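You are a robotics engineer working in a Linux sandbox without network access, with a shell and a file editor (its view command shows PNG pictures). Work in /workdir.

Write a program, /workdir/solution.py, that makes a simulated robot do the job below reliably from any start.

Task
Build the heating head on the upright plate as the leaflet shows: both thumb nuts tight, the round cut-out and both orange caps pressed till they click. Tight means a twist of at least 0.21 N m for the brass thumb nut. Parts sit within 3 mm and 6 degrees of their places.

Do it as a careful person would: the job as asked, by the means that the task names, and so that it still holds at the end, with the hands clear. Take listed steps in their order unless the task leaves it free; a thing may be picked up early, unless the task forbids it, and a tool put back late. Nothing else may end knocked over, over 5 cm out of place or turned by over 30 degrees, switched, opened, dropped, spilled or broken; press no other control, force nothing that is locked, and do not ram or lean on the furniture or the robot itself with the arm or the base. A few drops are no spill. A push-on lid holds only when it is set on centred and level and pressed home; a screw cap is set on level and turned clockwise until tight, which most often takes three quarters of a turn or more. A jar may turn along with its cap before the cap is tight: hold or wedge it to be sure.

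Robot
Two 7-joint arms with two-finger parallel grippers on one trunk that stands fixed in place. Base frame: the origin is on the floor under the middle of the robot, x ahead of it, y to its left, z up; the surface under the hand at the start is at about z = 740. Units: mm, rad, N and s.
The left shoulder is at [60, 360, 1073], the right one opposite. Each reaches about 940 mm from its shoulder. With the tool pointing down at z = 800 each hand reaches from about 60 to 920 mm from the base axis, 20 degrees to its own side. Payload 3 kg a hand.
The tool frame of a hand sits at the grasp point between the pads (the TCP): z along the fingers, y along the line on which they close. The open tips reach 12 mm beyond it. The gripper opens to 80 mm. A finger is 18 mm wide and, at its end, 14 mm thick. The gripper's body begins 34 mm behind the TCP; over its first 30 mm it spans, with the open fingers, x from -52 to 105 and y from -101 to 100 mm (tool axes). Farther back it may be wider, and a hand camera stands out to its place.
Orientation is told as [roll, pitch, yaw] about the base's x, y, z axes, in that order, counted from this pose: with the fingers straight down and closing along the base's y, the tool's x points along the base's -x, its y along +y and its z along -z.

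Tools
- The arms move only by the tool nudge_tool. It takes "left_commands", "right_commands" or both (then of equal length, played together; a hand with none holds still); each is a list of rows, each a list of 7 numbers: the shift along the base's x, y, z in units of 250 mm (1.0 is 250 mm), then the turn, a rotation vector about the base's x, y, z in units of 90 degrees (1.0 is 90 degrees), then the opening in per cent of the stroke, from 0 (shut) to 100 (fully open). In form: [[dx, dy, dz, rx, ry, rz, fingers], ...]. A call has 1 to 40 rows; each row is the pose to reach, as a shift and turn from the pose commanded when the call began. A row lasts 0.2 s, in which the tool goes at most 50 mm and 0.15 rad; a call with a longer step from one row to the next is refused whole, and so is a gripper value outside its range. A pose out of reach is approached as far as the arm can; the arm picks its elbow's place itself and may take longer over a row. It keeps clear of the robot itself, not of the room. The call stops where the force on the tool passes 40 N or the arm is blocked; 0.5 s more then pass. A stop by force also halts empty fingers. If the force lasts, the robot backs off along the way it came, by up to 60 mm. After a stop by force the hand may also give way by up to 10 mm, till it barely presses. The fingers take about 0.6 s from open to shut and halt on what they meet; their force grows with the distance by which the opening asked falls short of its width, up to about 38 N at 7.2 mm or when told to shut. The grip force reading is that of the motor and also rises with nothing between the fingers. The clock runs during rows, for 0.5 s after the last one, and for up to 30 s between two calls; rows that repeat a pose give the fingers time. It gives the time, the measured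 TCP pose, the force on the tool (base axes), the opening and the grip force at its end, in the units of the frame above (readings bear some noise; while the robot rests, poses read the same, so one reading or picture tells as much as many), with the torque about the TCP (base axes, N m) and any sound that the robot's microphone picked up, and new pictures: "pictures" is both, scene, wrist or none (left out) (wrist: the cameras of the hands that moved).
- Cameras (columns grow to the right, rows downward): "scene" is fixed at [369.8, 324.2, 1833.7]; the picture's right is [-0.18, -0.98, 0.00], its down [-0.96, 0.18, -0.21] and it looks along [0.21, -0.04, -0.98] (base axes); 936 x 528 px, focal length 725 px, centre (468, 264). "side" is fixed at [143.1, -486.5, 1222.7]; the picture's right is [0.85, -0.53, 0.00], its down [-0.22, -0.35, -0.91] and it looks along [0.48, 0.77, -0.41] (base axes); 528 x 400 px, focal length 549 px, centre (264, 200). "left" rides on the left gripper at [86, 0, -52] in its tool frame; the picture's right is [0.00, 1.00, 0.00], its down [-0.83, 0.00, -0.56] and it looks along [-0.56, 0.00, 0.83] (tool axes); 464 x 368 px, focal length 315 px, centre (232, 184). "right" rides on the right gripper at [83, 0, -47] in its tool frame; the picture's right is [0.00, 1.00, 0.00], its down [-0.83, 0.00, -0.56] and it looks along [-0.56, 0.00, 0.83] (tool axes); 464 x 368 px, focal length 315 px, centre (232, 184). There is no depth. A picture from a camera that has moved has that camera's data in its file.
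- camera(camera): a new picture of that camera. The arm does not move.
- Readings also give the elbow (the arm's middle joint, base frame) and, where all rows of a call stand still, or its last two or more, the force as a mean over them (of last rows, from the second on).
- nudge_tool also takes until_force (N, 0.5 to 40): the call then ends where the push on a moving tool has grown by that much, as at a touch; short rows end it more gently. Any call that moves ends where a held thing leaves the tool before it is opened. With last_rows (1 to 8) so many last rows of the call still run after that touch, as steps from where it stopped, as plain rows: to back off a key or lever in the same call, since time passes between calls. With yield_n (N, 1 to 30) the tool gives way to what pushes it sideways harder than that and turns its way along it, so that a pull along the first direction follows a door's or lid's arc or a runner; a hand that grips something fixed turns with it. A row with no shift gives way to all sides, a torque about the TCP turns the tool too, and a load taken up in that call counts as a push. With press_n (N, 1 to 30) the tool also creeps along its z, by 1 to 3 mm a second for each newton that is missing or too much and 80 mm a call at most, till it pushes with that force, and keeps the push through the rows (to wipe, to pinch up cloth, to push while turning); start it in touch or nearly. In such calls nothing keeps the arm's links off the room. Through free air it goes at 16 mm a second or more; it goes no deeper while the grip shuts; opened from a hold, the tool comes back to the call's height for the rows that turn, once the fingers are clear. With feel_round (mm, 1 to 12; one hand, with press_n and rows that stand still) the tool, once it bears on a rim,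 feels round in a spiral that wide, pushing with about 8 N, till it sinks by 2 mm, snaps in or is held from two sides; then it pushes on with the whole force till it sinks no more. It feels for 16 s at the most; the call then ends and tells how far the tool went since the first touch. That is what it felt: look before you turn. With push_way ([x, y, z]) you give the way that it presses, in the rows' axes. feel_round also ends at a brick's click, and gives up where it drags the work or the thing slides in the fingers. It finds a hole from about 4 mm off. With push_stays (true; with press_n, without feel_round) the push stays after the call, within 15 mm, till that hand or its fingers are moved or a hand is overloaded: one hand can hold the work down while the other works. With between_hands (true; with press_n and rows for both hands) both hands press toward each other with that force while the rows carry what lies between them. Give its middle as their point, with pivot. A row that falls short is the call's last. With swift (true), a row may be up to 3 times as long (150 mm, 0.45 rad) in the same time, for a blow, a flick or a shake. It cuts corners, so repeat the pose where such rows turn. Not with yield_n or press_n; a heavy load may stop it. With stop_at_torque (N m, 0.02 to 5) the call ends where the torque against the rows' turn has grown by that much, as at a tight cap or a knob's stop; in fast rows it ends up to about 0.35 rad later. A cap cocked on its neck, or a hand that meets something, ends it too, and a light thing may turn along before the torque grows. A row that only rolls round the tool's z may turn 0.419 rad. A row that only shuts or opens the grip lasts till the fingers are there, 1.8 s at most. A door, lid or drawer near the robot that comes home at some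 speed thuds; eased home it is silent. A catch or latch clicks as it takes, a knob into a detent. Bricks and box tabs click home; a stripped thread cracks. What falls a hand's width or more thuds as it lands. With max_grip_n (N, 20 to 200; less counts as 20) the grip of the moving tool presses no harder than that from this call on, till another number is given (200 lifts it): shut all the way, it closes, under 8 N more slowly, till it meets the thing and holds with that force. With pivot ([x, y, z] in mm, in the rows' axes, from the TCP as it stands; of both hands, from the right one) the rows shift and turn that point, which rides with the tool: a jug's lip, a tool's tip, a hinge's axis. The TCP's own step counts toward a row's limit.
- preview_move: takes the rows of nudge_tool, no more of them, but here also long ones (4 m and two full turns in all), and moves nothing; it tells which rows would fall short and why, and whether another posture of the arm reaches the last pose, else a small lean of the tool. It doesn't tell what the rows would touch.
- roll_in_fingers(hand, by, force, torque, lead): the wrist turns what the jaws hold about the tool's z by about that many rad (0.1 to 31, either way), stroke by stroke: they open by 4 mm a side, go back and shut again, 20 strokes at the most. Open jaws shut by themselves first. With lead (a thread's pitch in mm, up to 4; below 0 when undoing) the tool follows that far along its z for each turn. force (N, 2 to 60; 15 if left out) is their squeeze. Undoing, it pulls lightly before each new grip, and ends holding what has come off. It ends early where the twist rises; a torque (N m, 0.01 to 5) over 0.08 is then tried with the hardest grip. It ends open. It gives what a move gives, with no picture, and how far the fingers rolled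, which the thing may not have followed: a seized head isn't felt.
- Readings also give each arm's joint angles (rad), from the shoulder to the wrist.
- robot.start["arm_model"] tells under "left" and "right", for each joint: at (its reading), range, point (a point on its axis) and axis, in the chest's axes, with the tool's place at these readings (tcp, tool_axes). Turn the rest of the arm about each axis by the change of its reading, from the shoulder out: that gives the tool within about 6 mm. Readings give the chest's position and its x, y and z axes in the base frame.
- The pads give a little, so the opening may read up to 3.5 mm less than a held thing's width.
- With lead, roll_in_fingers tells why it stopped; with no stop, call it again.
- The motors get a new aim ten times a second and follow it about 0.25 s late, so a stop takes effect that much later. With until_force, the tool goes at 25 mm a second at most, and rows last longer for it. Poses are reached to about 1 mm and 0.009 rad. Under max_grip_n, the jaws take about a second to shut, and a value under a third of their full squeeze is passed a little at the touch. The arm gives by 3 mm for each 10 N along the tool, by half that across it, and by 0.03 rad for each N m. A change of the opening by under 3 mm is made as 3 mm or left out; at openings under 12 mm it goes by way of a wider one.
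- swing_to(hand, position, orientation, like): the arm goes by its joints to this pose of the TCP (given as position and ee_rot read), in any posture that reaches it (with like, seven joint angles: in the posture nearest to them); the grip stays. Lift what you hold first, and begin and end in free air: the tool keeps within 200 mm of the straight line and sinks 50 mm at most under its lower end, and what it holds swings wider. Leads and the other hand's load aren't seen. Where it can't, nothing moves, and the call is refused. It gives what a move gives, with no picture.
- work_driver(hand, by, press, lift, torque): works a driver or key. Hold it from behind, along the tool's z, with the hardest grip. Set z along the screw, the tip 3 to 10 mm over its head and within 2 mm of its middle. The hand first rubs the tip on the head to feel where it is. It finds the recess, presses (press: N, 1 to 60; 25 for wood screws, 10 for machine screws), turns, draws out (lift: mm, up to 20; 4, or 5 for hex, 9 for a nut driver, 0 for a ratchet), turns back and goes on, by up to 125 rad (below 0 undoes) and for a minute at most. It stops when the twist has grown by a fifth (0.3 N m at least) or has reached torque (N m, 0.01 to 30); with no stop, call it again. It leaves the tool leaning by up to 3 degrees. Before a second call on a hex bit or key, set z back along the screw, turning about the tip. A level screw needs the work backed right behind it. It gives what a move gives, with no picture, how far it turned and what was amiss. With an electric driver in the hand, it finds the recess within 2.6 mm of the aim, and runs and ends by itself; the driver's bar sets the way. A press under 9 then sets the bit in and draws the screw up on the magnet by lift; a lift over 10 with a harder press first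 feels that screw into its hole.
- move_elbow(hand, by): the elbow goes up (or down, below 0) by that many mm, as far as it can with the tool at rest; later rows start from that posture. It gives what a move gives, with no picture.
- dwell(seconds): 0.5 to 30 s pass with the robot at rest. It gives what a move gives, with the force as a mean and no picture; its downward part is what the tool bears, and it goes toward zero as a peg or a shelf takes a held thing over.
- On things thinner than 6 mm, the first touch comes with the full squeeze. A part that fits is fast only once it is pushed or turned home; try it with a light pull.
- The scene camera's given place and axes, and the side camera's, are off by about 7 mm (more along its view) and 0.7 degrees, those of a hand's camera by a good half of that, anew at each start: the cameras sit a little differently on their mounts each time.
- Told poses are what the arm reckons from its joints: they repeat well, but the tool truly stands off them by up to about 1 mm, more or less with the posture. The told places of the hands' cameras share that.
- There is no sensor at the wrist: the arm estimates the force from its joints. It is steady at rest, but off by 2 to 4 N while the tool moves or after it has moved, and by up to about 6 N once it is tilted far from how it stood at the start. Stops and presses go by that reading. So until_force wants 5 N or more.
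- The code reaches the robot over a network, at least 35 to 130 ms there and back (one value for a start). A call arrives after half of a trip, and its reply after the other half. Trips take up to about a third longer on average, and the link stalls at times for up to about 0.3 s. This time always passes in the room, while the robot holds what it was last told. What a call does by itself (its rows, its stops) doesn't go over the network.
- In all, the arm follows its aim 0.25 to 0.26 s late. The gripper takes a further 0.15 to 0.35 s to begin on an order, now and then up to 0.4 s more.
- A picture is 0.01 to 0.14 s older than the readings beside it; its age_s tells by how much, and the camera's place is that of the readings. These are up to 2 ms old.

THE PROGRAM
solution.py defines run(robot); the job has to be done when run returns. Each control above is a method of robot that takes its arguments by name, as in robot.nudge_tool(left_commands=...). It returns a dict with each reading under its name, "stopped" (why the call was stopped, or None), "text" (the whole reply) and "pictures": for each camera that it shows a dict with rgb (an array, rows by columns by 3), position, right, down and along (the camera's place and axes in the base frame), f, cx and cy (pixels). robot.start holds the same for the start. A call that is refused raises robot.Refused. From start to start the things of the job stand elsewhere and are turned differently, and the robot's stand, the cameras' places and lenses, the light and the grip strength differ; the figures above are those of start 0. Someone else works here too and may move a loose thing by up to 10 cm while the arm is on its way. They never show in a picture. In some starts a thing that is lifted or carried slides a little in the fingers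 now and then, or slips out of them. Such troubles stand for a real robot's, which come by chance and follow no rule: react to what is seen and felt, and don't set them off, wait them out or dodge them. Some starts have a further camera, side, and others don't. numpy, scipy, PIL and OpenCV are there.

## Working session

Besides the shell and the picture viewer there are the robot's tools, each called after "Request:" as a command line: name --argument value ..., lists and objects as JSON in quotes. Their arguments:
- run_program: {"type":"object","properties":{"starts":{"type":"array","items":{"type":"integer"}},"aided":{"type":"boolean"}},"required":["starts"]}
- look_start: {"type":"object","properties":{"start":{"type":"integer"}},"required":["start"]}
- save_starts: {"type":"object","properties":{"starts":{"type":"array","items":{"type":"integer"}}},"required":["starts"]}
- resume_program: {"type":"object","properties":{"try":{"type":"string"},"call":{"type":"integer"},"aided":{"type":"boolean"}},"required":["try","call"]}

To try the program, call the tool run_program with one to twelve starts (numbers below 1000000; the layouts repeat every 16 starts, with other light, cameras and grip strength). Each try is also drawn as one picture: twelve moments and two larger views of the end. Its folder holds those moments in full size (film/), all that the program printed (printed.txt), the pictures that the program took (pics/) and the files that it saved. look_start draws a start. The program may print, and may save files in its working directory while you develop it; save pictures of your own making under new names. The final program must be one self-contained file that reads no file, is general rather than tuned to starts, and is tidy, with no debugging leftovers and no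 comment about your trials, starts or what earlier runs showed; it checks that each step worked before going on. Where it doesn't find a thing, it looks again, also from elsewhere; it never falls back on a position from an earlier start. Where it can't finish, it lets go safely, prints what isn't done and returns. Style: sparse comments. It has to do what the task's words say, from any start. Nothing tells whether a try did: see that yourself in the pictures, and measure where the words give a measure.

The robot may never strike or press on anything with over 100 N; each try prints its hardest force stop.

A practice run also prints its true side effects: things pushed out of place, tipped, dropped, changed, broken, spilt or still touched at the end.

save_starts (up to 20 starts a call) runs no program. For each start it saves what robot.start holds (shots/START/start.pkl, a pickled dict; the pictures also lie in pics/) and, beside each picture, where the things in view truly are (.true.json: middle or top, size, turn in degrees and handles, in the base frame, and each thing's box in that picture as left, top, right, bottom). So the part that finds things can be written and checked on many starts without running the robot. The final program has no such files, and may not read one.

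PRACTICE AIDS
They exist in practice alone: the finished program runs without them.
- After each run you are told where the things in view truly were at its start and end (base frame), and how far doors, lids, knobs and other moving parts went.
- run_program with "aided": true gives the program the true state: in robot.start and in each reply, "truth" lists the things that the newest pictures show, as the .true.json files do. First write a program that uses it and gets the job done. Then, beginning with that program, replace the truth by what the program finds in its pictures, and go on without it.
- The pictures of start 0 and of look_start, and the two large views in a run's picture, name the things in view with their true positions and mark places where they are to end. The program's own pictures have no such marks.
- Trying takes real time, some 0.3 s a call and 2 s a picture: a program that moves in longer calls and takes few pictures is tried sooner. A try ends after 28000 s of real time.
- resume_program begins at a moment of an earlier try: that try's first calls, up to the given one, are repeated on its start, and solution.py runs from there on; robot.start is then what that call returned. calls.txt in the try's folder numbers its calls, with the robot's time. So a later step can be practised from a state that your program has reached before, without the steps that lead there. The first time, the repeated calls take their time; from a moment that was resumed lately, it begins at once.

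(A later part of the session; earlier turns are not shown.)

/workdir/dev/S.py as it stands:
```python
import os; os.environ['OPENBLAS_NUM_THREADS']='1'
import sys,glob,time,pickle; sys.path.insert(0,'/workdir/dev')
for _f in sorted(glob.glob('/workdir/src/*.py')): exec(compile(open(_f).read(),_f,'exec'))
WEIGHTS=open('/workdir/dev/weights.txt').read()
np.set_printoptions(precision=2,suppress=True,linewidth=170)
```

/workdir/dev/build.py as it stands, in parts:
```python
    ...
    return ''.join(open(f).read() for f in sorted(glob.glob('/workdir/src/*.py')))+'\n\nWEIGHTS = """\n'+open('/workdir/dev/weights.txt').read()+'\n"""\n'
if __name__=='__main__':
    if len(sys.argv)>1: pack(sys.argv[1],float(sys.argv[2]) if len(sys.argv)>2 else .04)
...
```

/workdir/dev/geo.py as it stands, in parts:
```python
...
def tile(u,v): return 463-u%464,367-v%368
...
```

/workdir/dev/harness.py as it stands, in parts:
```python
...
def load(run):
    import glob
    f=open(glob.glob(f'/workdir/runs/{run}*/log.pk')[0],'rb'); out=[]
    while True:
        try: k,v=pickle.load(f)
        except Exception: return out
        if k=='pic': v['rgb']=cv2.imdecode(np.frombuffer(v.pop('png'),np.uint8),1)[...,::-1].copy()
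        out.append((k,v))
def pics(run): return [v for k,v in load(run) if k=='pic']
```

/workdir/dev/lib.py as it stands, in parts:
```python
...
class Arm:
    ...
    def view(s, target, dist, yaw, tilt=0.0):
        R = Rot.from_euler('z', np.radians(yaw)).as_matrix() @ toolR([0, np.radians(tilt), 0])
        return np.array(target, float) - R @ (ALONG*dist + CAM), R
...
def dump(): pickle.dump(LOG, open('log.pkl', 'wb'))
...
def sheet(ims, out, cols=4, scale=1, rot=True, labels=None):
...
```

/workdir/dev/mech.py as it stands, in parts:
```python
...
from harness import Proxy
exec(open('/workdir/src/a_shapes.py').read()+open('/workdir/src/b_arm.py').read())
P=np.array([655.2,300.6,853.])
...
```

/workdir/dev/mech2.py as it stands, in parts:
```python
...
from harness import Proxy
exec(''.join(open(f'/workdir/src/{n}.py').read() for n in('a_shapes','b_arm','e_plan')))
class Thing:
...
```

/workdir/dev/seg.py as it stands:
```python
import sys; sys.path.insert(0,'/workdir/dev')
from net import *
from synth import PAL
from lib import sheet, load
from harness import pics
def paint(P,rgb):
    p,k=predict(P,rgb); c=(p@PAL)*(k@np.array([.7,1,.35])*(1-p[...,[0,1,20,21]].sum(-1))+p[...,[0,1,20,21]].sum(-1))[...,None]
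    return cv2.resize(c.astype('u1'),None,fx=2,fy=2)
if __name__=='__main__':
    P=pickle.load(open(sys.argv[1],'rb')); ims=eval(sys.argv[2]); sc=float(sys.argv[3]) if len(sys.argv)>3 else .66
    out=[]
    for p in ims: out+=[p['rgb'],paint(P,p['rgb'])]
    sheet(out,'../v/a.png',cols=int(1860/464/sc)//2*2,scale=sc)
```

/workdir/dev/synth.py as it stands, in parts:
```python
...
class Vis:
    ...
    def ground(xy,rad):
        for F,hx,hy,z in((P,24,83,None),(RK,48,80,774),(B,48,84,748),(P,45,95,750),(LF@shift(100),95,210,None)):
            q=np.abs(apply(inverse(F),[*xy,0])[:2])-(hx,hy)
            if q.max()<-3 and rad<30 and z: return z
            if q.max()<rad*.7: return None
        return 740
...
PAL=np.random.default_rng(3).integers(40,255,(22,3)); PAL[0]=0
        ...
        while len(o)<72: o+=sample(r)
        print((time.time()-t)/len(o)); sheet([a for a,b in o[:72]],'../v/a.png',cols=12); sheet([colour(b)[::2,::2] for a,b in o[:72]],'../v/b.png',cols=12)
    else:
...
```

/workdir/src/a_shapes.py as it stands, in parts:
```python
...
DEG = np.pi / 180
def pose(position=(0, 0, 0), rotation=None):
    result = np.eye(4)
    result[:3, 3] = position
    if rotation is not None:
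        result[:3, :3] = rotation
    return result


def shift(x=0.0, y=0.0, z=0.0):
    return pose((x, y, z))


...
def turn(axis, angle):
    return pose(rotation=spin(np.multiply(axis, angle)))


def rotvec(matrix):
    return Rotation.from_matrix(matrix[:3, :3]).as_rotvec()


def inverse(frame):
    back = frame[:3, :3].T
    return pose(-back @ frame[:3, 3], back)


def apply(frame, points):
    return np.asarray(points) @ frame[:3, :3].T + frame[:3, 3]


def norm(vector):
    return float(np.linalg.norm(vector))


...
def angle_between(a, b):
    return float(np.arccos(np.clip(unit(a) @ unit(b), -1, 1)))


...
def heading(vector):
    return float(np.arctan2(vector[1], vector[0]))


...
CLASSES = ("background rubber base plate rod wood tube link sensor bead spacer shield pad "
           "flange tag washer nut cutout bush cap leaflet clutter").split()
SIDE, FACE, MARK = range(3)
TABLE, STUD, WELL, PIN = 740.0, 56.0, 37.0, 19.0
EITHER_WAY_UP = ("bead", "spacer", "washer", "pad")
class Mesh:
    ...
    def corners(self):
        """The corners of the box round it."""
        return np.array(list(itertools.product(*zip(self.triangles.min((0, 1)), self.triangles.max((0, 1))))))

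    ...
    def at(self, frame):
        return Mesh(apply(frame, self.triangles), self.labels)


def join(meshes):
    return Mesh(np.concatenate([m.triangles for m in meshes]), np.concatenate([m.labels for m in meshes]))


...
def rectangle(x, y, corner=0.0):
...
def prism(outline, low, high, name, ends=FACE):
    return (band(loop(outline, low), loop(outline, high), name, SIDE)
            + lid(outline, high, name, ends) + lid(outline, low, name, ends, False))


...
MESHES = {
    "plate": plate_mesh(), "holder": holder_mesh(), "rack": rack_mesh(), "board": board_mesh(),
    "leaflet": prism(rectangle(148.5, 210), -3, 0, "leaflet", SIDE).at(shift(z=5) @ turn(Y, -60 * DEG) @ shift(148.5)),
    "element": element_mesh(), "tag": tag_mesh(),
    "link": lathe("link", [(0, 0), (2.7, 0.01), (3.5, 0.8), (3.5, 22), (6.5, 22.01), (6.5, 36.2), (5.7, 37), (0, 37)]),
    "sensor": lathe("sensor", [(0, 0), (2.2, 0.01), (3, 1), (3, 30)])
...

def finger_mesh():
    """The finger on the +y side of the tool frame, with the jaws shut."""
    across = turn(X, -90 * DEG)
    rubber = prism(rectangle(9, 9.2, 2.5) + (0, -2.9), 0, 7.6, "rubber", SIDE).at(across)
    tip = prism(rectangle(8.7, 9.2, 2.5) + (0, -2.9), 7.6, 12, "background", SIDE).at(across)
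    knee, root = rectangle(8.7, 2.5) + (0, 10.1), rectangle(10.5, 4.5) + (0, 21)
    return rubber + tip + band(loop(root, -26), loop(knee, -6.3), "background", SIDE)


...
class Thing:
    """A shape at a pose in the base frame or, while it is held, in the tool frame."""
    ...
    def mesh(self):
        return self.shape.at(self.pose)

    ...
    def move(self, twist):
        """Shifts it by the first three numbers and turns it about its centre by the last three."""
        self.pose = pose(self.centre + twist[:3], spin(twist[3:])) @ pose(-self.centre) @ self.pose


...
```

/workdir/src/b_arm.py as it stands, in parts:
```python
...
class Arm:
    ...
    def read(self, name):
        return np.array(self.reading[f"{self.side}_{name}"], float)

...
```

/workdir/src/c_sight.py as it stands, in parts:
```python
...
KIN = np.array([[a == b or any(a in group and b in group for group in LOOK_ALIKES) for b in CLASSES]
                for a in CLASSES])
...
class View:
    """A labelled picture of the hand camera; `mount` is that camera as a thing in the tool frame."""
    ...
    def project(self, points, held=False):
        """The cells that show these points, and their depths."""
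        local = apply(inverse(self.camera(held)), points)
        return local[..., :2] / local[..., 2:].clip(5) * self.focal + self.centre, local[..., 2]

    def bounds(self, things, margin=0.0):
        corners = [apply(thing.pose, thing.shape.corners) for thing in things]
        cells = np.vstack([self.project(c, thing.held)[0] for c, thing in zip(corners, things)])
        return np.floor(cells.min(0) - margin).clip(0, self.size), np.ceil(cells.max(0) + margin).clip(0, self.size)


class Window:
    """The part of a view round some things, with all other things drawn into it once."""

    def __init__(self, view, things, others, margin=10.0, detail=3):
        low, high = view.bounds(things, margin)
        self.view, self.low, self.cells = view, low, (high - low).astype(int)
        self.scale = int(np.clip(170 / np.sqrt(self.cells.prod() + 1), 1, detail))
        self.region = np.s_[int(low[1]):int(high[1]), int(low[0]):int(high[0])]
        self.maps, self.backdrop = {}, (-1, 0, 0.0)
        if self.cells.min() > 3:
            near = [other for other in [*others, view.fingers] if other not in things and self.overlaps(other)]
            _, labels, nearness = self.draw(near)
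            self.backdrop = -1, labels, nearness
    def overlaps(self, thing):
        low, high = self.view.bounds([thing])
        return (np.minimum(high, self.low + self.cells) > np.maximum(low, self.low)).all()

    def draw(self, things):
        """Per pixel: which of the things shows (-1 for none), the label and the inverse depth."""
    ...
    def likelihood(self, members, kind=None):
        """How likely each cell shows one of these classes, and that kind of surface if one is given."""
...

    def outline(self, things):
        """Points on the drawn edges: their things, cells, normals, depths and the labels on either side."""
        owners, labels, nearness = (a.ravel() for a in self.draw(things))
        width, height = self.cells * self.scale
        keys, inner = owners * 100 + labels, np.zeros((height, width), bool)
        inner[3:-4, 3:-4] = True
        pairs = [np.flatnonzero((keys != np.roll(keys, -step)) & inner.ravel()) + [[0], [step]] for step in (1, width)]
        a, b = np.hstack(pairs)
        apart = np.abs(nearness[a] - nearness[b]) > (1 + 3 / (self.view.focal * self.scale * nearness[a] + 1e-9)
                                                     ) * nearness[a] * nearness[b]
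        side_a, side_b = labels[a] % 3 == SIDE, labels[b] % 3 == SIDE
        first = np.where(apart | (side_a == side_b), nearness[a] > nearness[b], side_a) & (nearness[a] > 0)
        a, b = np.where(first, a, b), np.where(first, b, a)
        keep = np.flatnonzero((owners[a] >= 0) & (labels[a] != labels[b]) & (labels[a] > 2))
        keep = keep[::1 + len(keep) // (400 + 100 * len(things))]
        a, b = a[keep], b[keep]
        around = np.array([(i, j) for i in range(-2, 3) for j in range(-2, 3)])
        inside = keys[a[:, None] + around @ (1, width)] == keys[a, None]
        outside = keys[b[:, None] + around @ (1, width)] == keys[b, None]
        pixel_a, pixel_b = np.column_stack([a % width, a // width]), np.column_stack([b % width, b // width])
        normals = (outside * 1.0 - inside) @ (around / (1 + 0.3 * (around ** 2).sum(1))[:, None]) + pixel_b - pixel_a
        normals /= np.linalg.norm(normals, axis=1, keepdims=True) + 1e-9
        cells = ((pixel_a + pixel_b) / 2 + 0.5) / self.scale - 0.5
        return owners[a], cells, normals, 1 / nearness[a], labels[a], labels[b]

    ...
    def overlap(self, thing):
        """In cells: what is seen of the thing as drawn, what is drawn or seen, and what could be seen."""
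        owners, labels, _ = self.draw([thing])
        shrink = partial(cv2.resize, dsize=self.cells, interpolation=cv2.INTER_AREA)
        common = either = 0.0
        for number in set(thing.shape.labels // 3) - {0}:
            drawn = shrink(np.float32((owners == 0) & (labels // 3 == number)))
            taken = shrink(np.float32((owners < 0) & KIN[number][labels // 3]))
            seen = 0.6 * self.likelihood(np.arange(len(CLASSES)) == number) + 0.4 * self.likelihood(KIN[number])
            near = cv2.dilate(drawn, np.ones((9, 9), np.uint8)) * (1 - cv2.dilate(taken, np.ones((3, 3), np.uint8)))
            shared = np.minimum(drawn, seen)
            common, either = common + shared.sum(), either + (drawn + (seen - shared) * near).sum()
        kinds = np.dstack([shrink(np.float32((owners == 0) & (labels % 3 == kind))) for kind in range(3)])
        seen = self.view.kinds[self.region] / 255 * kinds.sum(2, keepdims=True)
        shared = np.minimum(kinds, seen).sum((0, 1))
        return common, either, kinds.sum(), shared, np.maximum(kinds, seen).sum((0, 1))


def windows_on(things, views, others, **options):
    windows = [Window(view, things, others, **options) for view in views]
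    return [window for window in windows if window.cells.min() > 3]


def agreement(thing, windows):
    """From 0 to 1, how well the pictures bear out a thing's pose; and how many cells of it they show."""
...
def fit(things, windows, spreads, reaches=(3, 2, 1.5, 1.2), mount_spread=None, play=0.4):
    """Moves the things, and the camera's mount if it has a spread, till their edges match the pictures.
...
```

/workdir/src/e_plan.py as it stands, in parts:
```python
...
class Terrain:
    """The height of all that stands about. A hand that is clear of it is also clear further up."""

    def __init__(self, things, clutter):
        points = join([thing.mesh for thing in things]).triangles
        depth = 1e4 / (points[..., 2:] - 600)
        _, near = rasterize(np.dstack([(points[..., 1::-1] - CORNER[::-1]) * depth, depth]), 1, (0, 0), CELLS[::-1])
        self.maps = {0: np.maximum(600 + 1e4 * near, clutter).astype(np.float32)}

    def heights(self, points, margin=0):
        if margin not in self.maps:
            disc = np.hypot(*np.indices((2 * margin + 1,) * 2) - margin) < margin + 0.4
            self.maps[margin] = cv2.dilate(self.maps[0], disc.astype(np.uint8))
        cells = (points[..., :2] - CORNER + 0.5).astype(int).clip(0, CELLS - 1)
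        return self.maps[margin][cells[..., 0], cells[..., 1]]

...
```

```bash
cd /workdir && python3 - <<'E'
s=open('src/c_sight.py').read()
s=s.replace('''    """The part of a view round some things, with all other things drawn into it once."""

    def __init__(self, view, things, others, margin=10.0, detail=3):
        low, high = view.bounds(things, margin)''','''    """The part of a view round some things (or all of it), with the other things drawn into it once."""

    def __init__(self, view, things, others, margin=10.0, detail=3):
        low, high = view.bounds(things, margin) if things else (np.zeros(2), view.size)''')
open('src/c_sight.py','w').write(s)
s=open('src/a_shapes.py').read()
s=s.replace('''}


def finger_mesh''','''}
MESHES["stand"] = MESHES["holder"] + MESHES["plate"].at(shift(z=PLATE_HEIGHT))


def finger_mesh''').replace("TABLE, STUD, WELL, PIN = 740.0, 56.0, 37.0, 19.0","TABLE, PLATE_HEIGHT, STUD, WELL, PIN = 740.0, 113.7, 56.0, 37.0, 19.0")
open('src/a_shapes.py','w').write(s)
E
mv src/e_plan.py src/d_plan.py; sed -i "s/'e_plan'/'d_plan'/" dev/mech2.py
cat > src/e_scene.py <<'E'


# ---------------------------------------------------------------- finding things

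FIXTURES = ("leaflet", "stand", "rack", "board")
SHOWS_AS = {"stand": "plate", "rack": "wood", "board": "wood", "element": "tube"}
STANDING, LYING, FREE = (15, 15, 0.3, 0.01, 0.01, 1), (15, 15, 0.6, 0.06, 0.06, 1), (15, 15, 6, 0.6, 0.6, 1)


def postures(name):
    """The ways a thing may rest: its turn, how deep it sits in a hole, and the spread of that pose."""
    def round_about(tilt, count, sink=0.0, spread=STANDING, span=2 * np.pi):
        return [(turn(Z, span * i / count) @ tilt, sink, spread) for i in range(count)]

    level, side, over = np.eye(4), turn(Y, 90 * DEG), turn(X, np.pi)
    if name in FIXTURES:
        return round_about(level, 12)
    if name in ("shield", "pad", "flange"):
        return round_about(level, 6, span=np.pi) + round_about(over, 6 * (name != "pad"), span=np.pi)
    if name == "element":
        return round_about(level, 6, 30, LYING, np.pi) + round_about(side, 12, spread=LYING)
    if name == "tag":
        return round_about(level, 10) + [p for tilt in (over, turn(Y, 0.7), turn(Y, -0.7), turn(X, 0.9), turn(X, -0.9))
                                         for p in round_about(tilt, 10, spread=FREE)]
    if name == "washer":
        return round_about(level, 1) + round_about(turn(Y, 0.8), 6, spread=FREE)
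    if name in EITHER_WAY_UP:
        return round_about(level, 1) + round_about(side, 4, spread=LYING, span=np.pi)
    sunk = {"bush": 8, "link": 20, "sensor": 28}
    return (round_about(level, 1) + round_about(over, 1) + round_about(side, 8, spread=LYING)
            + round_about(level, int(name in sunk), sunk.get(name), LYING))


class Search:
    """Looks in some views for what the known things leave unexplained."""

    def __init__(self, views, known):
        self.views, self.known = views, list(known)
        self.windows = [Window(view, (), self.known, detail=1) for view in views]
        self.ground = Terrain([thing for thing in self.known if not thing.held])
        self.random = np.random.default_rng(0)

    def add(self, thing):
        self.known.append(thing)
        for window in filter(lambda w: w.overlaps(thing), self.windows):
            window.backdrop = -1, *window.draw([thing])[1:]

    def unexplained(self, window, name):
        number = CLASSES.index(SHOWS_AS.get(name, name))
        taken = cv2.dilate(KIN[number][window.backdrop[1] // 3].astype(np.uint8), np.ones((3, 3), np.uint8))
        return window.resemblance(number) * (1 - taken)

    def seeds(self, name, maps):
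        """Places on the ground where a patch of that thing shows, the plainest first."""
        size, found = np.ptp(MESHES[name].corners, axis=0), []
        for window, seen in zip(self.windows, maps):
            count, patches, stats, middles = cv2.connectedComponentsWithStats((seen > 0.45).astype(np.uint8))
            camera, mass = window.view.camera(), ndimage.sum(seen ** 2, patches, range(count))
            for number in np.flatnonzero(stats[1:, cv2.CC_STAT_AREA] > 4) + 1:
                depths = np.arange(40, 700, 2.0)
                ray = apply(camera, np.outer(depths, [*(middles[number] - window.view.centre) / window.view.focal, 1]))
                hits = np.flatnonzero(ray[:, 2] < self.ground.heights(ray) + min(size[2] / 2, 16 if size[0] < 80 else 99))
                if len(hits):
                    share = mass[number] * (depths[hits[0]] / window.view.focal) ** 2 / (size[0] * size[1])
                    found.append((min(share, 1) * mass[number] / stats[number, cv2.CC_STAT_AREA], ray[hits[0]]))
        return [point for worth, point in sorted(found, key=lambda f: -f[0]) if worth > 0.04]

    def support(self, name, maps, poses):
        """How much of a thing at each of these poses falls on what looks like it."""
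        points, classes = MESHES[name].samples
        points = points[KIN[CLASSES.index(SHOWS_AS.get(name, name))][classes]]
        points, total = points @ poses[..., :3, :3].swapaxes(-1, -2) + poses[..., None, :3, 3], 0.0
        for window, seen in zip(self.windows, maps):
            cells, depths = window.view.project(points)
            inside = ((cells > 0) & (cells < window.cells - 1)).all(-1) & (depths > 20)
            column, row = np.moveaxis((cells * inside[..., None] + 0.5).astype(int), -1, 0)
            total += ((seen[row, column] - 0.5) * inside * (window.backdrop[2][row, column] * (depths - 3) < 1)).mean(-1)
        return total

    def guesses(self, name, maps, seed):
        """Rough poses near a seed, one for each likely posture, with their spreads."""
        shape, options = MESHES[name], postures(name)
        middle, reach = shape.corners.mean(0), norm(np.ptp(shape.corners, axis=0)[:2]) / 2
        floor = TABLE if name in FIXTURES else float(self.ground.heights(seed))
        turns = np.array([tilt @ pose(-middle) for tilt, _, _ in options])
        state = np.array([(*seed[:2], floor - sink - apply(frame, shape.triangles)[..., 2].min(), 0)
                          for frame, (_, sink, _) in zip(turns, options)])
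        rounds = 5 + int(np.sqrt(reach))
        for scale in np.geomspace(1, 0.08, rounds):
            noise = self.random.normal(size=(len(state), 24, 4)) * (0.4 * reach + 3, 0.4 * reach + 3, 0, 0.3) * scale
            noise[:, 0] = 0
            tries = state[:, None] + noise
            poses = np.tile(np.eye(4), (*tries.shape[:2], 1, 1))
            poses[..., :3, 3] = tries[..., :3]
            poses[..., :3, :3] = Rotation.from_euler("z", tries[..., 3].ravel()).as_matrix().reshape(-1, 24, 3, 3)
            poses = poses @ turns[:, None]
            scores = self.support(name, maps, poses)
            best = np.arange(len(state)), scores.argmax(1)
            state = tries[best]
        scores, poses = scores[best], poses[best]
        order = np.argsort(-scores)[:11 if reach < 30 else 4]
        return [(Thing(name, poses[i]), options[i][2]) for i in order if scores[i] > max(0.05, 0.3 * scores.max())]

    def resolve(self, guesses, most=4):
        """Fits the guesses to the views that show most of them, and gives the best with its agreement."""
        first = guesses[0][0]
        windows = windows_on([thing for thing, _ in guesses], self.views, self.known, detail=2)
        windows = sorted(windows, key=lambda window: -agreement(first, [window])[1])[:most]
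        coarse = (6, 4, 3) if first.name in FIXTURES else (3,)
        results = []
        for thing, spread in guesses:
            fit([thing], windows, spread, (*coarse, 2, 1.5, 1.2))
            results.append((agreement(thing, windows)[0] - 0.04 * (spread == FREE), thing))
        if first.name not in FIXTURES:
            loose = Thing(first.name, max(results, key=lambda result: result[0])[1].pose)
            fit([loose], windows, FREE, (2, 2, 1.5, 1.2, 1.2))
            results.append((agreement(loose, windows)[0] - 0.04, loose))
        return max(results, key=lambda result: result[0])

    def find(self, name, count=1):
        """Up to that many things of one kind, the best first."""
        maps = [self.unexplained(window, name) for window in self.windows]
        reach, tried, found = norm(np.ptp(MESHES[name].corners, axis=0)[:2]) / 2, [], []
        for seed in self.seeds(name, maps):
            if len(tried) > 2 * count + 8 or sum(score > 0.7 for score, _ in found) >= count:
                break
            if all(norm((seed - point)[:2]) > 0.8 * reach + 3 for point in tried):
                tried.append(seed)
                guesses = self.guesses(name, maps, seed)
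                if guesses:
                    found.append(self.resolve(guesses))
                    tried += [found[-1][1].centre] * (found[-1][0] > 0.5)
        kept = []
        for score, thing in sorted(found, key=lambda result: -result[0]):
            if score > 0.35 and all(norm(thing.centre - other.centre) > reach for _, other in kept):
                kept.append((score, thing))
        return kept[:count]
E
python3 - <<'E'
s=open('/workdir/src/c_sight.py').read()
s=s.replace('''    def outline(self, things):''','''    def resemblance(self, number):
        return 0.6 * self.likelihood(np.arange(len(CLASSES)) == number) + 0.4 * self.likelihood(KIN[number])

    def outline(self, things):''').replace("seen = 0.6 * self.likelihood(np.arange(len(CLASSES)) == number) + 0.4 * self.likelihood(KIN[number])","seen = self.resemblance(number)")
open('/workdir/src/c_sight.py','w').write(s)
s=open('/workdir/src/d_plan.py').read()
s=s.replace('''    def __init__(self, things, clutter):
        points = join([thing.mesh for thing in things]).triangles''','''    def __init__(self, things, clutter=TABLE):
        points = np.vstack([np.zeros((0, 3, 3)), *[thing.mesh.triangles for thing in things]])''')
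open('/workdir/src/d_plan.py','w').write(s)
E
cat > dev/pv.py <<'E'
"""helpers for offline perception tests"""
from S import *
import harness,json
from lib import sheet
from synth import PAL
SURVEY={s:(f'010_start{s}' if s in(19,20,22,23) else f'011_start{s}') for s in range(16,32)}
NAMES=dict(element='element',sensor='sensor',link='link',bead='bead',spacer='spacer',bush='bush',shield='shield',pad='pad',flange='flange',tag='tag',washer='washer',nut='nut',cap='cap',cutout='cut-out')
def truth(s):
    out=[]
    for f in glob.glob(f'/workdir/shots/{s%16}/pics/*.true.json'):
        for t in json.load(open(f))['things']:
            n=[k for k,v in NAMES.items() if t['name'].endswith(v)]
            if n and not any(o['centre']==t['centre'] for o in out): out.append(dict(t,name=n[0]))
    return out
def toolof(last): return pose(last['left_position'],Rotation.from_euler('xyz',last['left_ee_rot']).as_matrix())@DOWN
def told_mount(p): return inverse(toolof(p['last']))@pose(p['position'],Rotation.from_matrix(np.transpose([p['right'],p['down'],p['along']])).as_matrix())
def mount_thing(M): return Thing('camera',M,True,prism(rectangle(1,1),-1,1,'background'))
def load_views(run,sel=lambda p:True):
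    P=[p for p in harness.pics(run) if p['side']=='left' and sel(p)]; m=mount_thing(told_mount(P[0])); V=[]
    for p in P: v=View(p,toolof(p['last']),p['last']['left_width'],m); v.rgb=p['rgb']; v.n=p['n']; V.append(v)
    return V,m
def overlay(v,things,s=2,seg=False,fing=True):
    w=Window(v,(),(),detail=1); w.scale=2*s; w.backdrop=(-1,0,0.); o,l,_=w.draw(list(things)+[v.fingers]*fing); k=o*100+l
    im=(v.classes@PAL/255*(v.kinds/255@np.array([.7,1,.35]))[...,None]).clip(0,255).astype('u1') if seg else v.rgb
    im=cv2.resize(im,k.shape[::-1],interpolation=cv2.INTER_CUBIC); e=(k!=np.roll(k,1,0))|(k!=np.roll(k,1,1)); im[e]=(im[e]*.4+np.array([0,255,0])*.6); return im
def crop(v,things,t,n=120,s=2,**kw):
    im=np.pad(overlay(v,things,s,**kw),((n,n),(n,n),(0,0))); c=((v.project(t.centre,t.held)[0]+.5)*2*s).astype(int).clip(0,(464*s,368*s))+n
    return im[c[1]-n//2:c[1]+n//2,c[0]-n//2:c[0]+n//2]
def desc(t): return f'{t.name:8s}{t.centre} tilt {angle_between(t.pose[:3,2],Z)/DEG:.0f} yaw {heading(t.pose[:3,0] if abs(t.pose[2,2])>.7 else t.pose[:3,2])/DEG:.0f}'
E
cat > dev/t3.py <<'E'
from pv import *
s=int(sys.argv[1]); t0=time.time(); V,m=load_views(SURVEY[s]); V=V[:20]; print('views',time.time()-t0,m.pose[:3,3])
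known=[]
for n in FIXTURES:
    t0=time.time(); S=Search(V,known); r=S.find(n); print(f'{time.time()-t0:.1f}',[(round(a,2),desc(t)) for a,t in r]); known+=[t for a,t in r]
t0=time.time(); M0=m.pose.copy(); W=windows_on(known,V,[],detail=1); fit(known,W,STANDING,(3,2,1.5,1.2),(3,3,3,.015,.015,.015)); print('calib',time.time()-t0,m.pose[:3,3],rotvec(inverse(M0)@m.pose)*100)
for t in known: print(desc(t),agreement(t,windows_on([t],V,known)))
sheet([overlay(v,known,1) for v in V[::2]][:8],'../v/a.png',cols=4)
E
cd dev; python3 t3.py 16
```

```text
views 1.4748127460479736 [ 85.96   0.6  -50.23]
2.7 [(0.64, 'leaflet [878.29 335.1  869.4 ] tilt 0 yaw -5')]
2.2 [(0.61, 'stand   [655.99 298.1  820.72] tilt 0 yaw -0')]
2.6 [(0.61, 'rack    [605.18 521.96 756.65] tilt 1 yaw -180')]
1.5 [(0.7, 'board   [604.63  75.19 750.17] tilt 1 yaw -0')]
calib 0.2992377281188965 [ 89.19   2.43 -55.37] [ 0.39 -0.15  0.3 ]
leaflet [877.09 333.25 869.61] tilt 0 yaw -5 (0.5832203436581043, 94237.25)
stand   [655.11 299.8  820.72] tilt 0 yaw -0 (0.6586467430312266, 54926.0)
rack    [602.65 525.2  756.46] tilt 1 yaw -180 (0.6121049781974227, 28486.1953125)
board   [602.26  74.64 750.16] tilt 0 yaw 0 (0.6642171819001144, 28417.583984375)
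```

View /workdir/v/a.png

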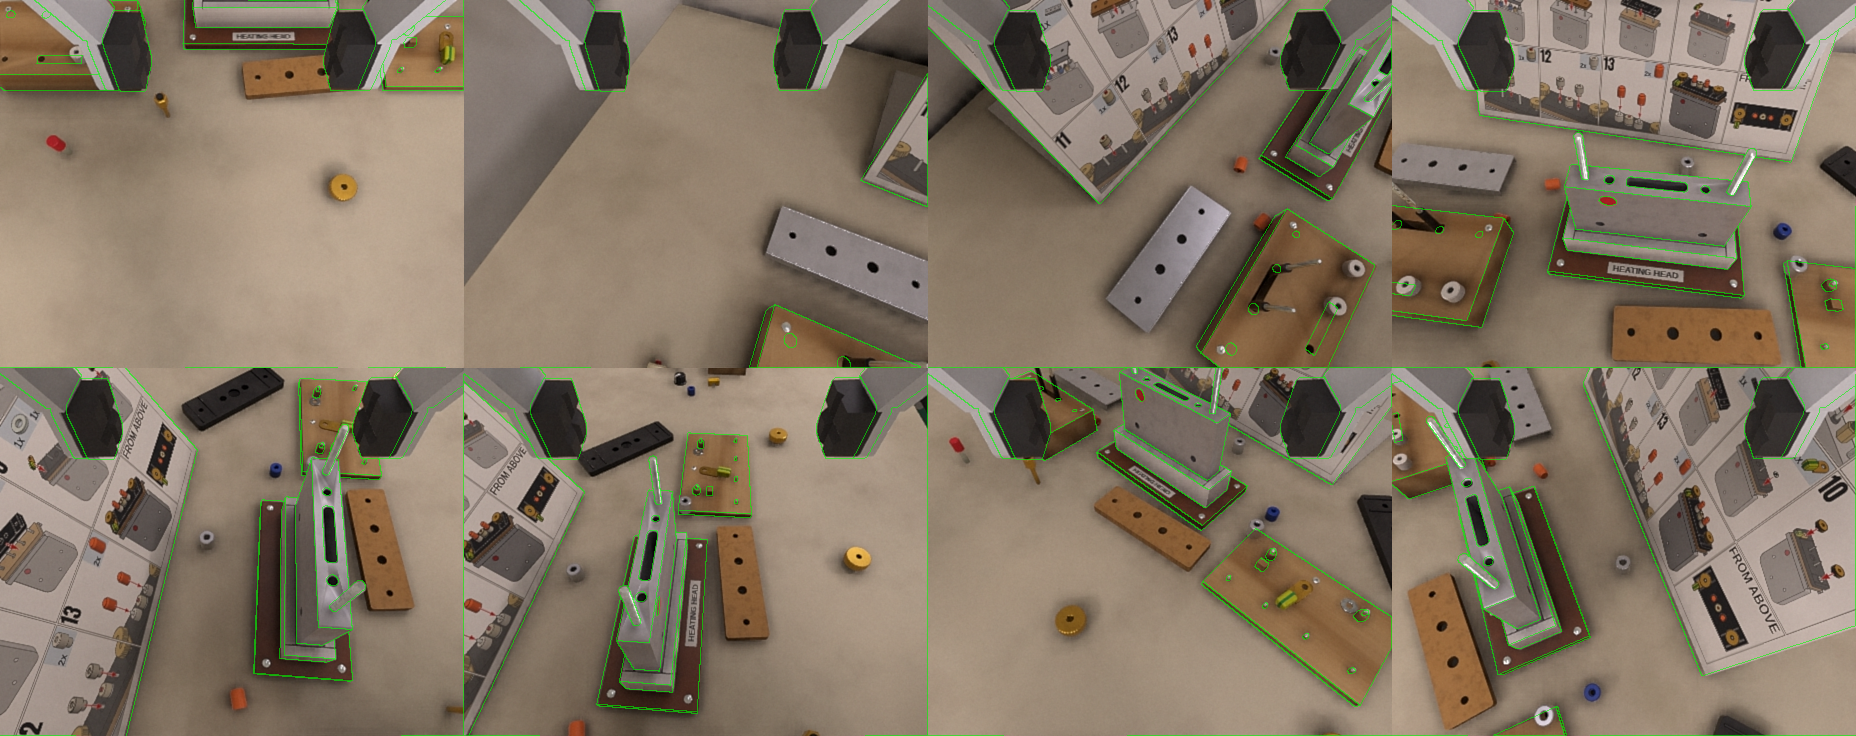

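```bash
cd /workdir && python3 - <<'E'
s=open('/workdir/src/e_scene.py').read()
s=s.replace('''        if first.name not in FIXTURES:
            loose = Thing(first.name, max(results, key=lambda result: result[0])[1].pose)
            fit([loose], windows, FREE, (2, 2, 1.5, 1.2, 1.2))
            results.append((agreement(loose, windows)[0] - 0.04, loose))
''','''        other = Thing(first.name, max(results, key=lambda result: result[0])[1].pose)
        fixed = first.name in FIXTURES
        other.move([0, 0, 0, 0, 0, np.pi * fixed])
        fit([other], windows, STANDING if fixed else FREE, (2, 2, 1.5, 1.2, 1.2))
        results.append((agreement(other, windows)[0] - 0.04 * (not fixed), other))
''')
open('/workdir/src/e_scene.py','w').write(s)
E
cat > dev/t3.py <<'E'
from pv import *
COUNTS={"shield":1,"pad":1,"flange":1,"element":1,"nut":2,"tag":1,"bush":2,"link":1,"sensor":1,"bead":2,"cap":2,"cutout":1,"spacer":2,"washer":1}
def level(t):
    t.pose=shift(*t.pose[:2,3],TABLE)@turn(Z,heading(t.pose[:3,0]))
def detect(s):
    T0=time.process_time(); V,m=load_views(SURVEY[s]); A=V; V=V[:20]; known=[]; sc={}
    S=Search(V,known)
    for n in FIXTURES:
        for a,t in S.find(n): known.append(t); S.add(t); sc[t]=a
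    for i in range(2):
        for t in known: level(t)
        W=windows_on(known,V,[],detail=1); fit(known,W,(15,15,.1,.001,.001,1),(3,2,1.5,1.2),(3,3,3,.015,.015,.015))
    S=Search(V,known); t1=time.process_time()-T0
    for n,c in COUNTS.items():
        for a,t in S.find(n,c): known.append(t); S.add(t); sc[t]=a
    tr=truth(s); out=[]
    for t in known:
        c=[x for x in tr if x['name']==t.name]; d=min([t.centre-x['centre'] for x in c],key=norm) if c else None
        tilt=angle_between(t.pose[:3,2],Z)/DEG
        out.append(f'{t.name}:{sc[t]:.2f}'+(f'/t{tilt:.0f}' if tilt>4 else '')+(f'/y{heading(t.pose[:3,0])/DEG:.0f}' if t.name in FIXTURES else '' if d is not None and np.abs(d).max()<1.3 else f'!{np.round(d,1)}' if d is not None and norm(d)<20 else f'@{np.round(t.centre).astype(int)}'))
    miss=[n for n,c in COUNTS.items() if sum(t.name==n for t in known)<c]
    print(s,f'{t1:.0f}s {time.process_time()-T0:.0f}s',' '.join(out),'MISSING' if miss else '',miss or '',flush=True)
    pickle.dump(([(t.name,t.pose) for t in known],m.pose),open(f'/workdir/data/scene_{s}.pk','wb'))
if __name__=='__main__':
    for s in eval(sys.argv[1]): detect(s)
E
cd dev; python3 t3.py "range(16,24)"
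```

```text
16 10s 22s leaflet:0.64/y-4 stand:0.61/y-0 rack:0.63/y-0 board:0.71/y-0 pad:0.76 flange:0.82 nut:0.77@[434 221 747] nut:0.62 tag:0.52/t74@[ 611 -289  755] bush:0.72 bush:0.58 link:0.50 bead:0.70 bead:0.69 cap:0.71/t88 cap:0.56/t89@[661 461 747] cutout:0.45/t92@[570 676 748] spacer:0.58 spacer:0.47 MISSING ['shield', 'element', 'sensor', 'washer']
17 10s 28s leaflet:0.55/y175 stand:0.47/y180 rack:0.60/y180 board:0.51/y-178 flange:0.67/t179![ 2.4 -1.8  0.5] nut:0.60@[483  99 752] tag:0.58/t47@[ 672 -233  750] link:0.46/t7@[ 670 -299  738] bead:0.55/t5![-3.2 -0.3  7.4] cap:0.52/t91![-0.1 -4.4  1.5] cap:0.44/t89@[513 653 748] cutout:0.35/t91@[752 629 749] spacer:0.52/t11![ 1.3 -0.1  5.9] spacer:0.44![ 1.5 -1.8  0.2] MISSING ['shield', 'pad', 'element', 'nut', 'bush', 'sensor', 'bead', 'washer']
18 6s 21s leaflet:0.40/y-8 stand:0.46/y0 shield:0.39/t180@[ 636 -337  746] pad:0.82 flange:0.63 nut:0.69 tag:0.51/t31![-0.5 -1.6 -0.5] link:0.51 bead:0.76 bead:0.75 cap:0.65/t90 cap:0.59/t90@[475 608 746] spacer:0.58 spacer:0.40 washer:0.47/t6 MISSING ['element', 'nut', 'bush', 'sensor', 'cutout']
19 8s 18s leaflet:0.64/y-0 stand:0.49/y-0 rack:0.69/y0 board:0.69/y-0 pad:0.86 flange:0.81 nut:0.59@[390   7 747] nut:0.57 bush:0.61 bush:0.53 link:0.56 bead:0.71![ 1.2 -1.6  0.6] bead:0.69 cap:0.72/t88@[700 406 747] cap:0.70/t90 cutout:0.48/t92@[687 494 748] spacer:0.61 spacer:0.58 washer:0.55/t7 MISSING ['shield', 'element', 'tag', 'sensor']
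20 7s 20s leaflet:0.46/y2 stand:0.51/y-0 rack:0.66/y-0 board:0.71/y-0 pad:0.72 flange:0.72 nut:0.77 tag:0.73/t71@[ 584 -289  751] bush:0.60 bush:0.54 link:0.54 bead:0.71 bead:0.65 cap:0.72/t91 cap:0.59/t89@[592 632 747] cutout:0.49/t92@[703 463 748] spacer:0.62 spacer:0.49 washer:0.65 MISSING ['shield', 'element', 'nut', 'sensor']
21 8s 23s leaflet:0.52/y-180 stand:0.60/y-180 rack:0.67/y0 board:0.69/y0 pad:0.90 flange:0.36/t180@[218  50 747] nut:0.79@[723 139 747] nut:0.78 tag:0.58/t58@[ 668 -292  745] bush:0.72 bush:0.72 bead:0.68 cap:0.67/t92![0.5 1.4 0.8] cutout:0.36/t90@[269 559 748] spacer:0.65![ 1.5  0.  -0.1] spacer:0.61 washer:0.65 MISSING ['shield', 'element', 'link', 'sensor', 'bead', 'cap']
22 8s 19s leaflet:0.53/y175 stand:0.61/y-180 rack:0.69/y-0 board:0.70/y0 pad:0.80 flange:0.82 nut:0.80 nut:0.79@[507  37 747] bush:0.53 bush:0.48 link:0.47 bead:0.71 bead:0.60 cap:0.68/t88 cap:0.62/t90@[443 629 747] cutout:0.41/t88@[708 802 748] spacer:0.59 spacer:0.55 washer:0.73 MISSING ['shield', 'element', 'tag', 'sensor']
23 7s 18s leaflet:0.62/y179 stand:0.59/y180 rack:0.64/y-0 board:0.70/y0 pad:0.83 flange:0.82 nut:0.78@[739 195 747] nut:0.77 tag:0.55 bush:0.68 bush:0.66 link:0.47 bead:0.68 bead:0.64 cap:0.71/t91@[516 354 747] cap:0.56/t89 cutout:0.44/t97@[745 562 748] spacer:0.62 spacer:0.51 MISSING ['shield', 'element', 'sensor', 'washer']
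```

```bash
cd /workdir/dev && python3 seg.py n1.pkl "[pics('011_start16')[i] for i in (0,4,5,16)]+[pics('011_start17')[i] for i in (4,6,15,16)]+[pics('011_start18')[i] for i in (3,6,15,16)]" 0.66
```

```text
(no output)
```

View /workdir/v/a.png

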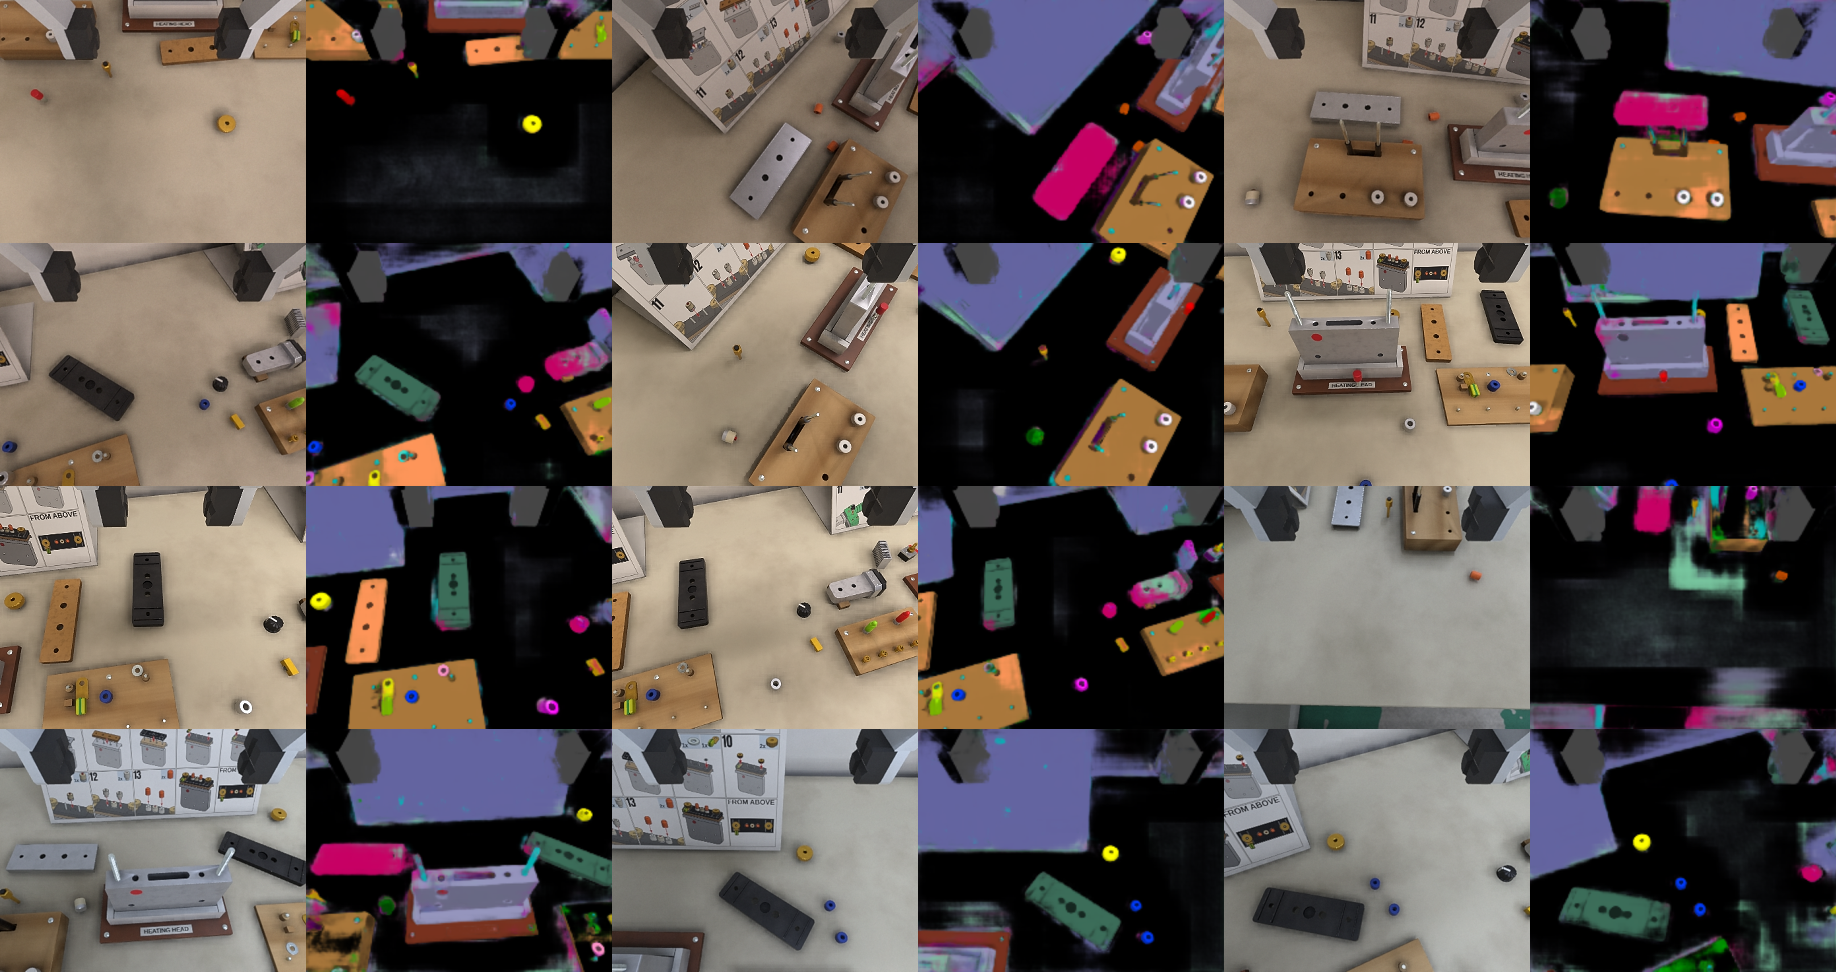

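```bash
cd /workdir/dev && python3 - <<'E'
from pv import *
ims=[]
for s in range(16,32):
    P=harness.pics(SURVEY[s]); L=np.array([np.median(p['rgb'].reshape(-1,3),0) for p in P[:20]]); l=np.log(L+30)
    c=np.c_[l.mean(1),l[:,0]-l[:,1],l[:,1]-l[:,2]]
    st=pickle.load(open(f'/workdir/shots/{s%16}/start.pkl','rb'))
    print(s,np.median(L,0),np.median(c,0)*(1,100,100),c.std(0)*100,np.median(st['pictures']['left']['rgb'].reshape(-1,3),0))
    ims.append(P[6]['rgb'])
sheet(ims,'../v/a.png',cols=6,scale=.66,labels=list(range(16,32)))
E
```

```text
16 [141.5 124.  109. ] [ 5.04 10.45 11.21] [7.69 0.89 1.02] [163. 149. 129.]
17 [169.5 153.5 131.5] [ 5.2   8.59 12.67] [5.75 1.25 1.03] [168. 161. 138.]
18 [138.5 137.  135. ] [5.11 0.57 2.3 ] [6.25 1.07 1.28] [139. 127. 113.]
19 [176.5 154.  134.5] [ 5.22 11.12 11.44] [5.7  1.04 1.38] [140. 127. 112.]
20 [138.  128.  109.5] [ 5.04  5.87 12.26] [6.75 0.66 0.92] [159. 147. 130.]
21 [151.  136.  116.5] [ 5.1   8.22 12.56] [7.17 0.87 0.71] [164. 156. 133.]
22 [172. 155. 135.] [ 5.21  8.79 12.08] [5.88 0.84 0.65] [157. 140. 116.]
23 [164.  149.5 130. ] [ 5.18  7.39 12.26] [6.95 0.62 0.85] [152. 145. 129.]
24 [139.  134.5 121.5] [5.09 2.27 8.24] [5.21 1.14 0.66] [193. 177. 157.]
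25 [153.5 143.  133.5] [5.15 5.84 5.53] [4.84 0.53 0.71] [165. 139. 116.]
26 [155. 146. 123.] [ 5.14  5.   13.61] [5.69 0.6  0.79] [160. 144. 124.]
27 [140.5 134.5 126. ] [5.1  3.37 5.34] [6.08 0.97 0.88] [153. 147. 132.]
28 [172.  153.  129.5] [ 5.2  10.02 13.35] [5.36 0.57 0.6 ] [150. 144. 133.]
29 [174. 147. 125.] [ 5.18 13.39 14.88] [8.46 0.71 0.83] [148. 144. 124.]
30 [143. 123.  97.] [ 5.01 11.85 18.35] [7.16 0.6  0.88] [177. 155. 131.]
31 [136.  122.5 105. ] [ 5.02  8.27 12.37] [7.87 1.31 0.72] [140. 129. 114.]
```

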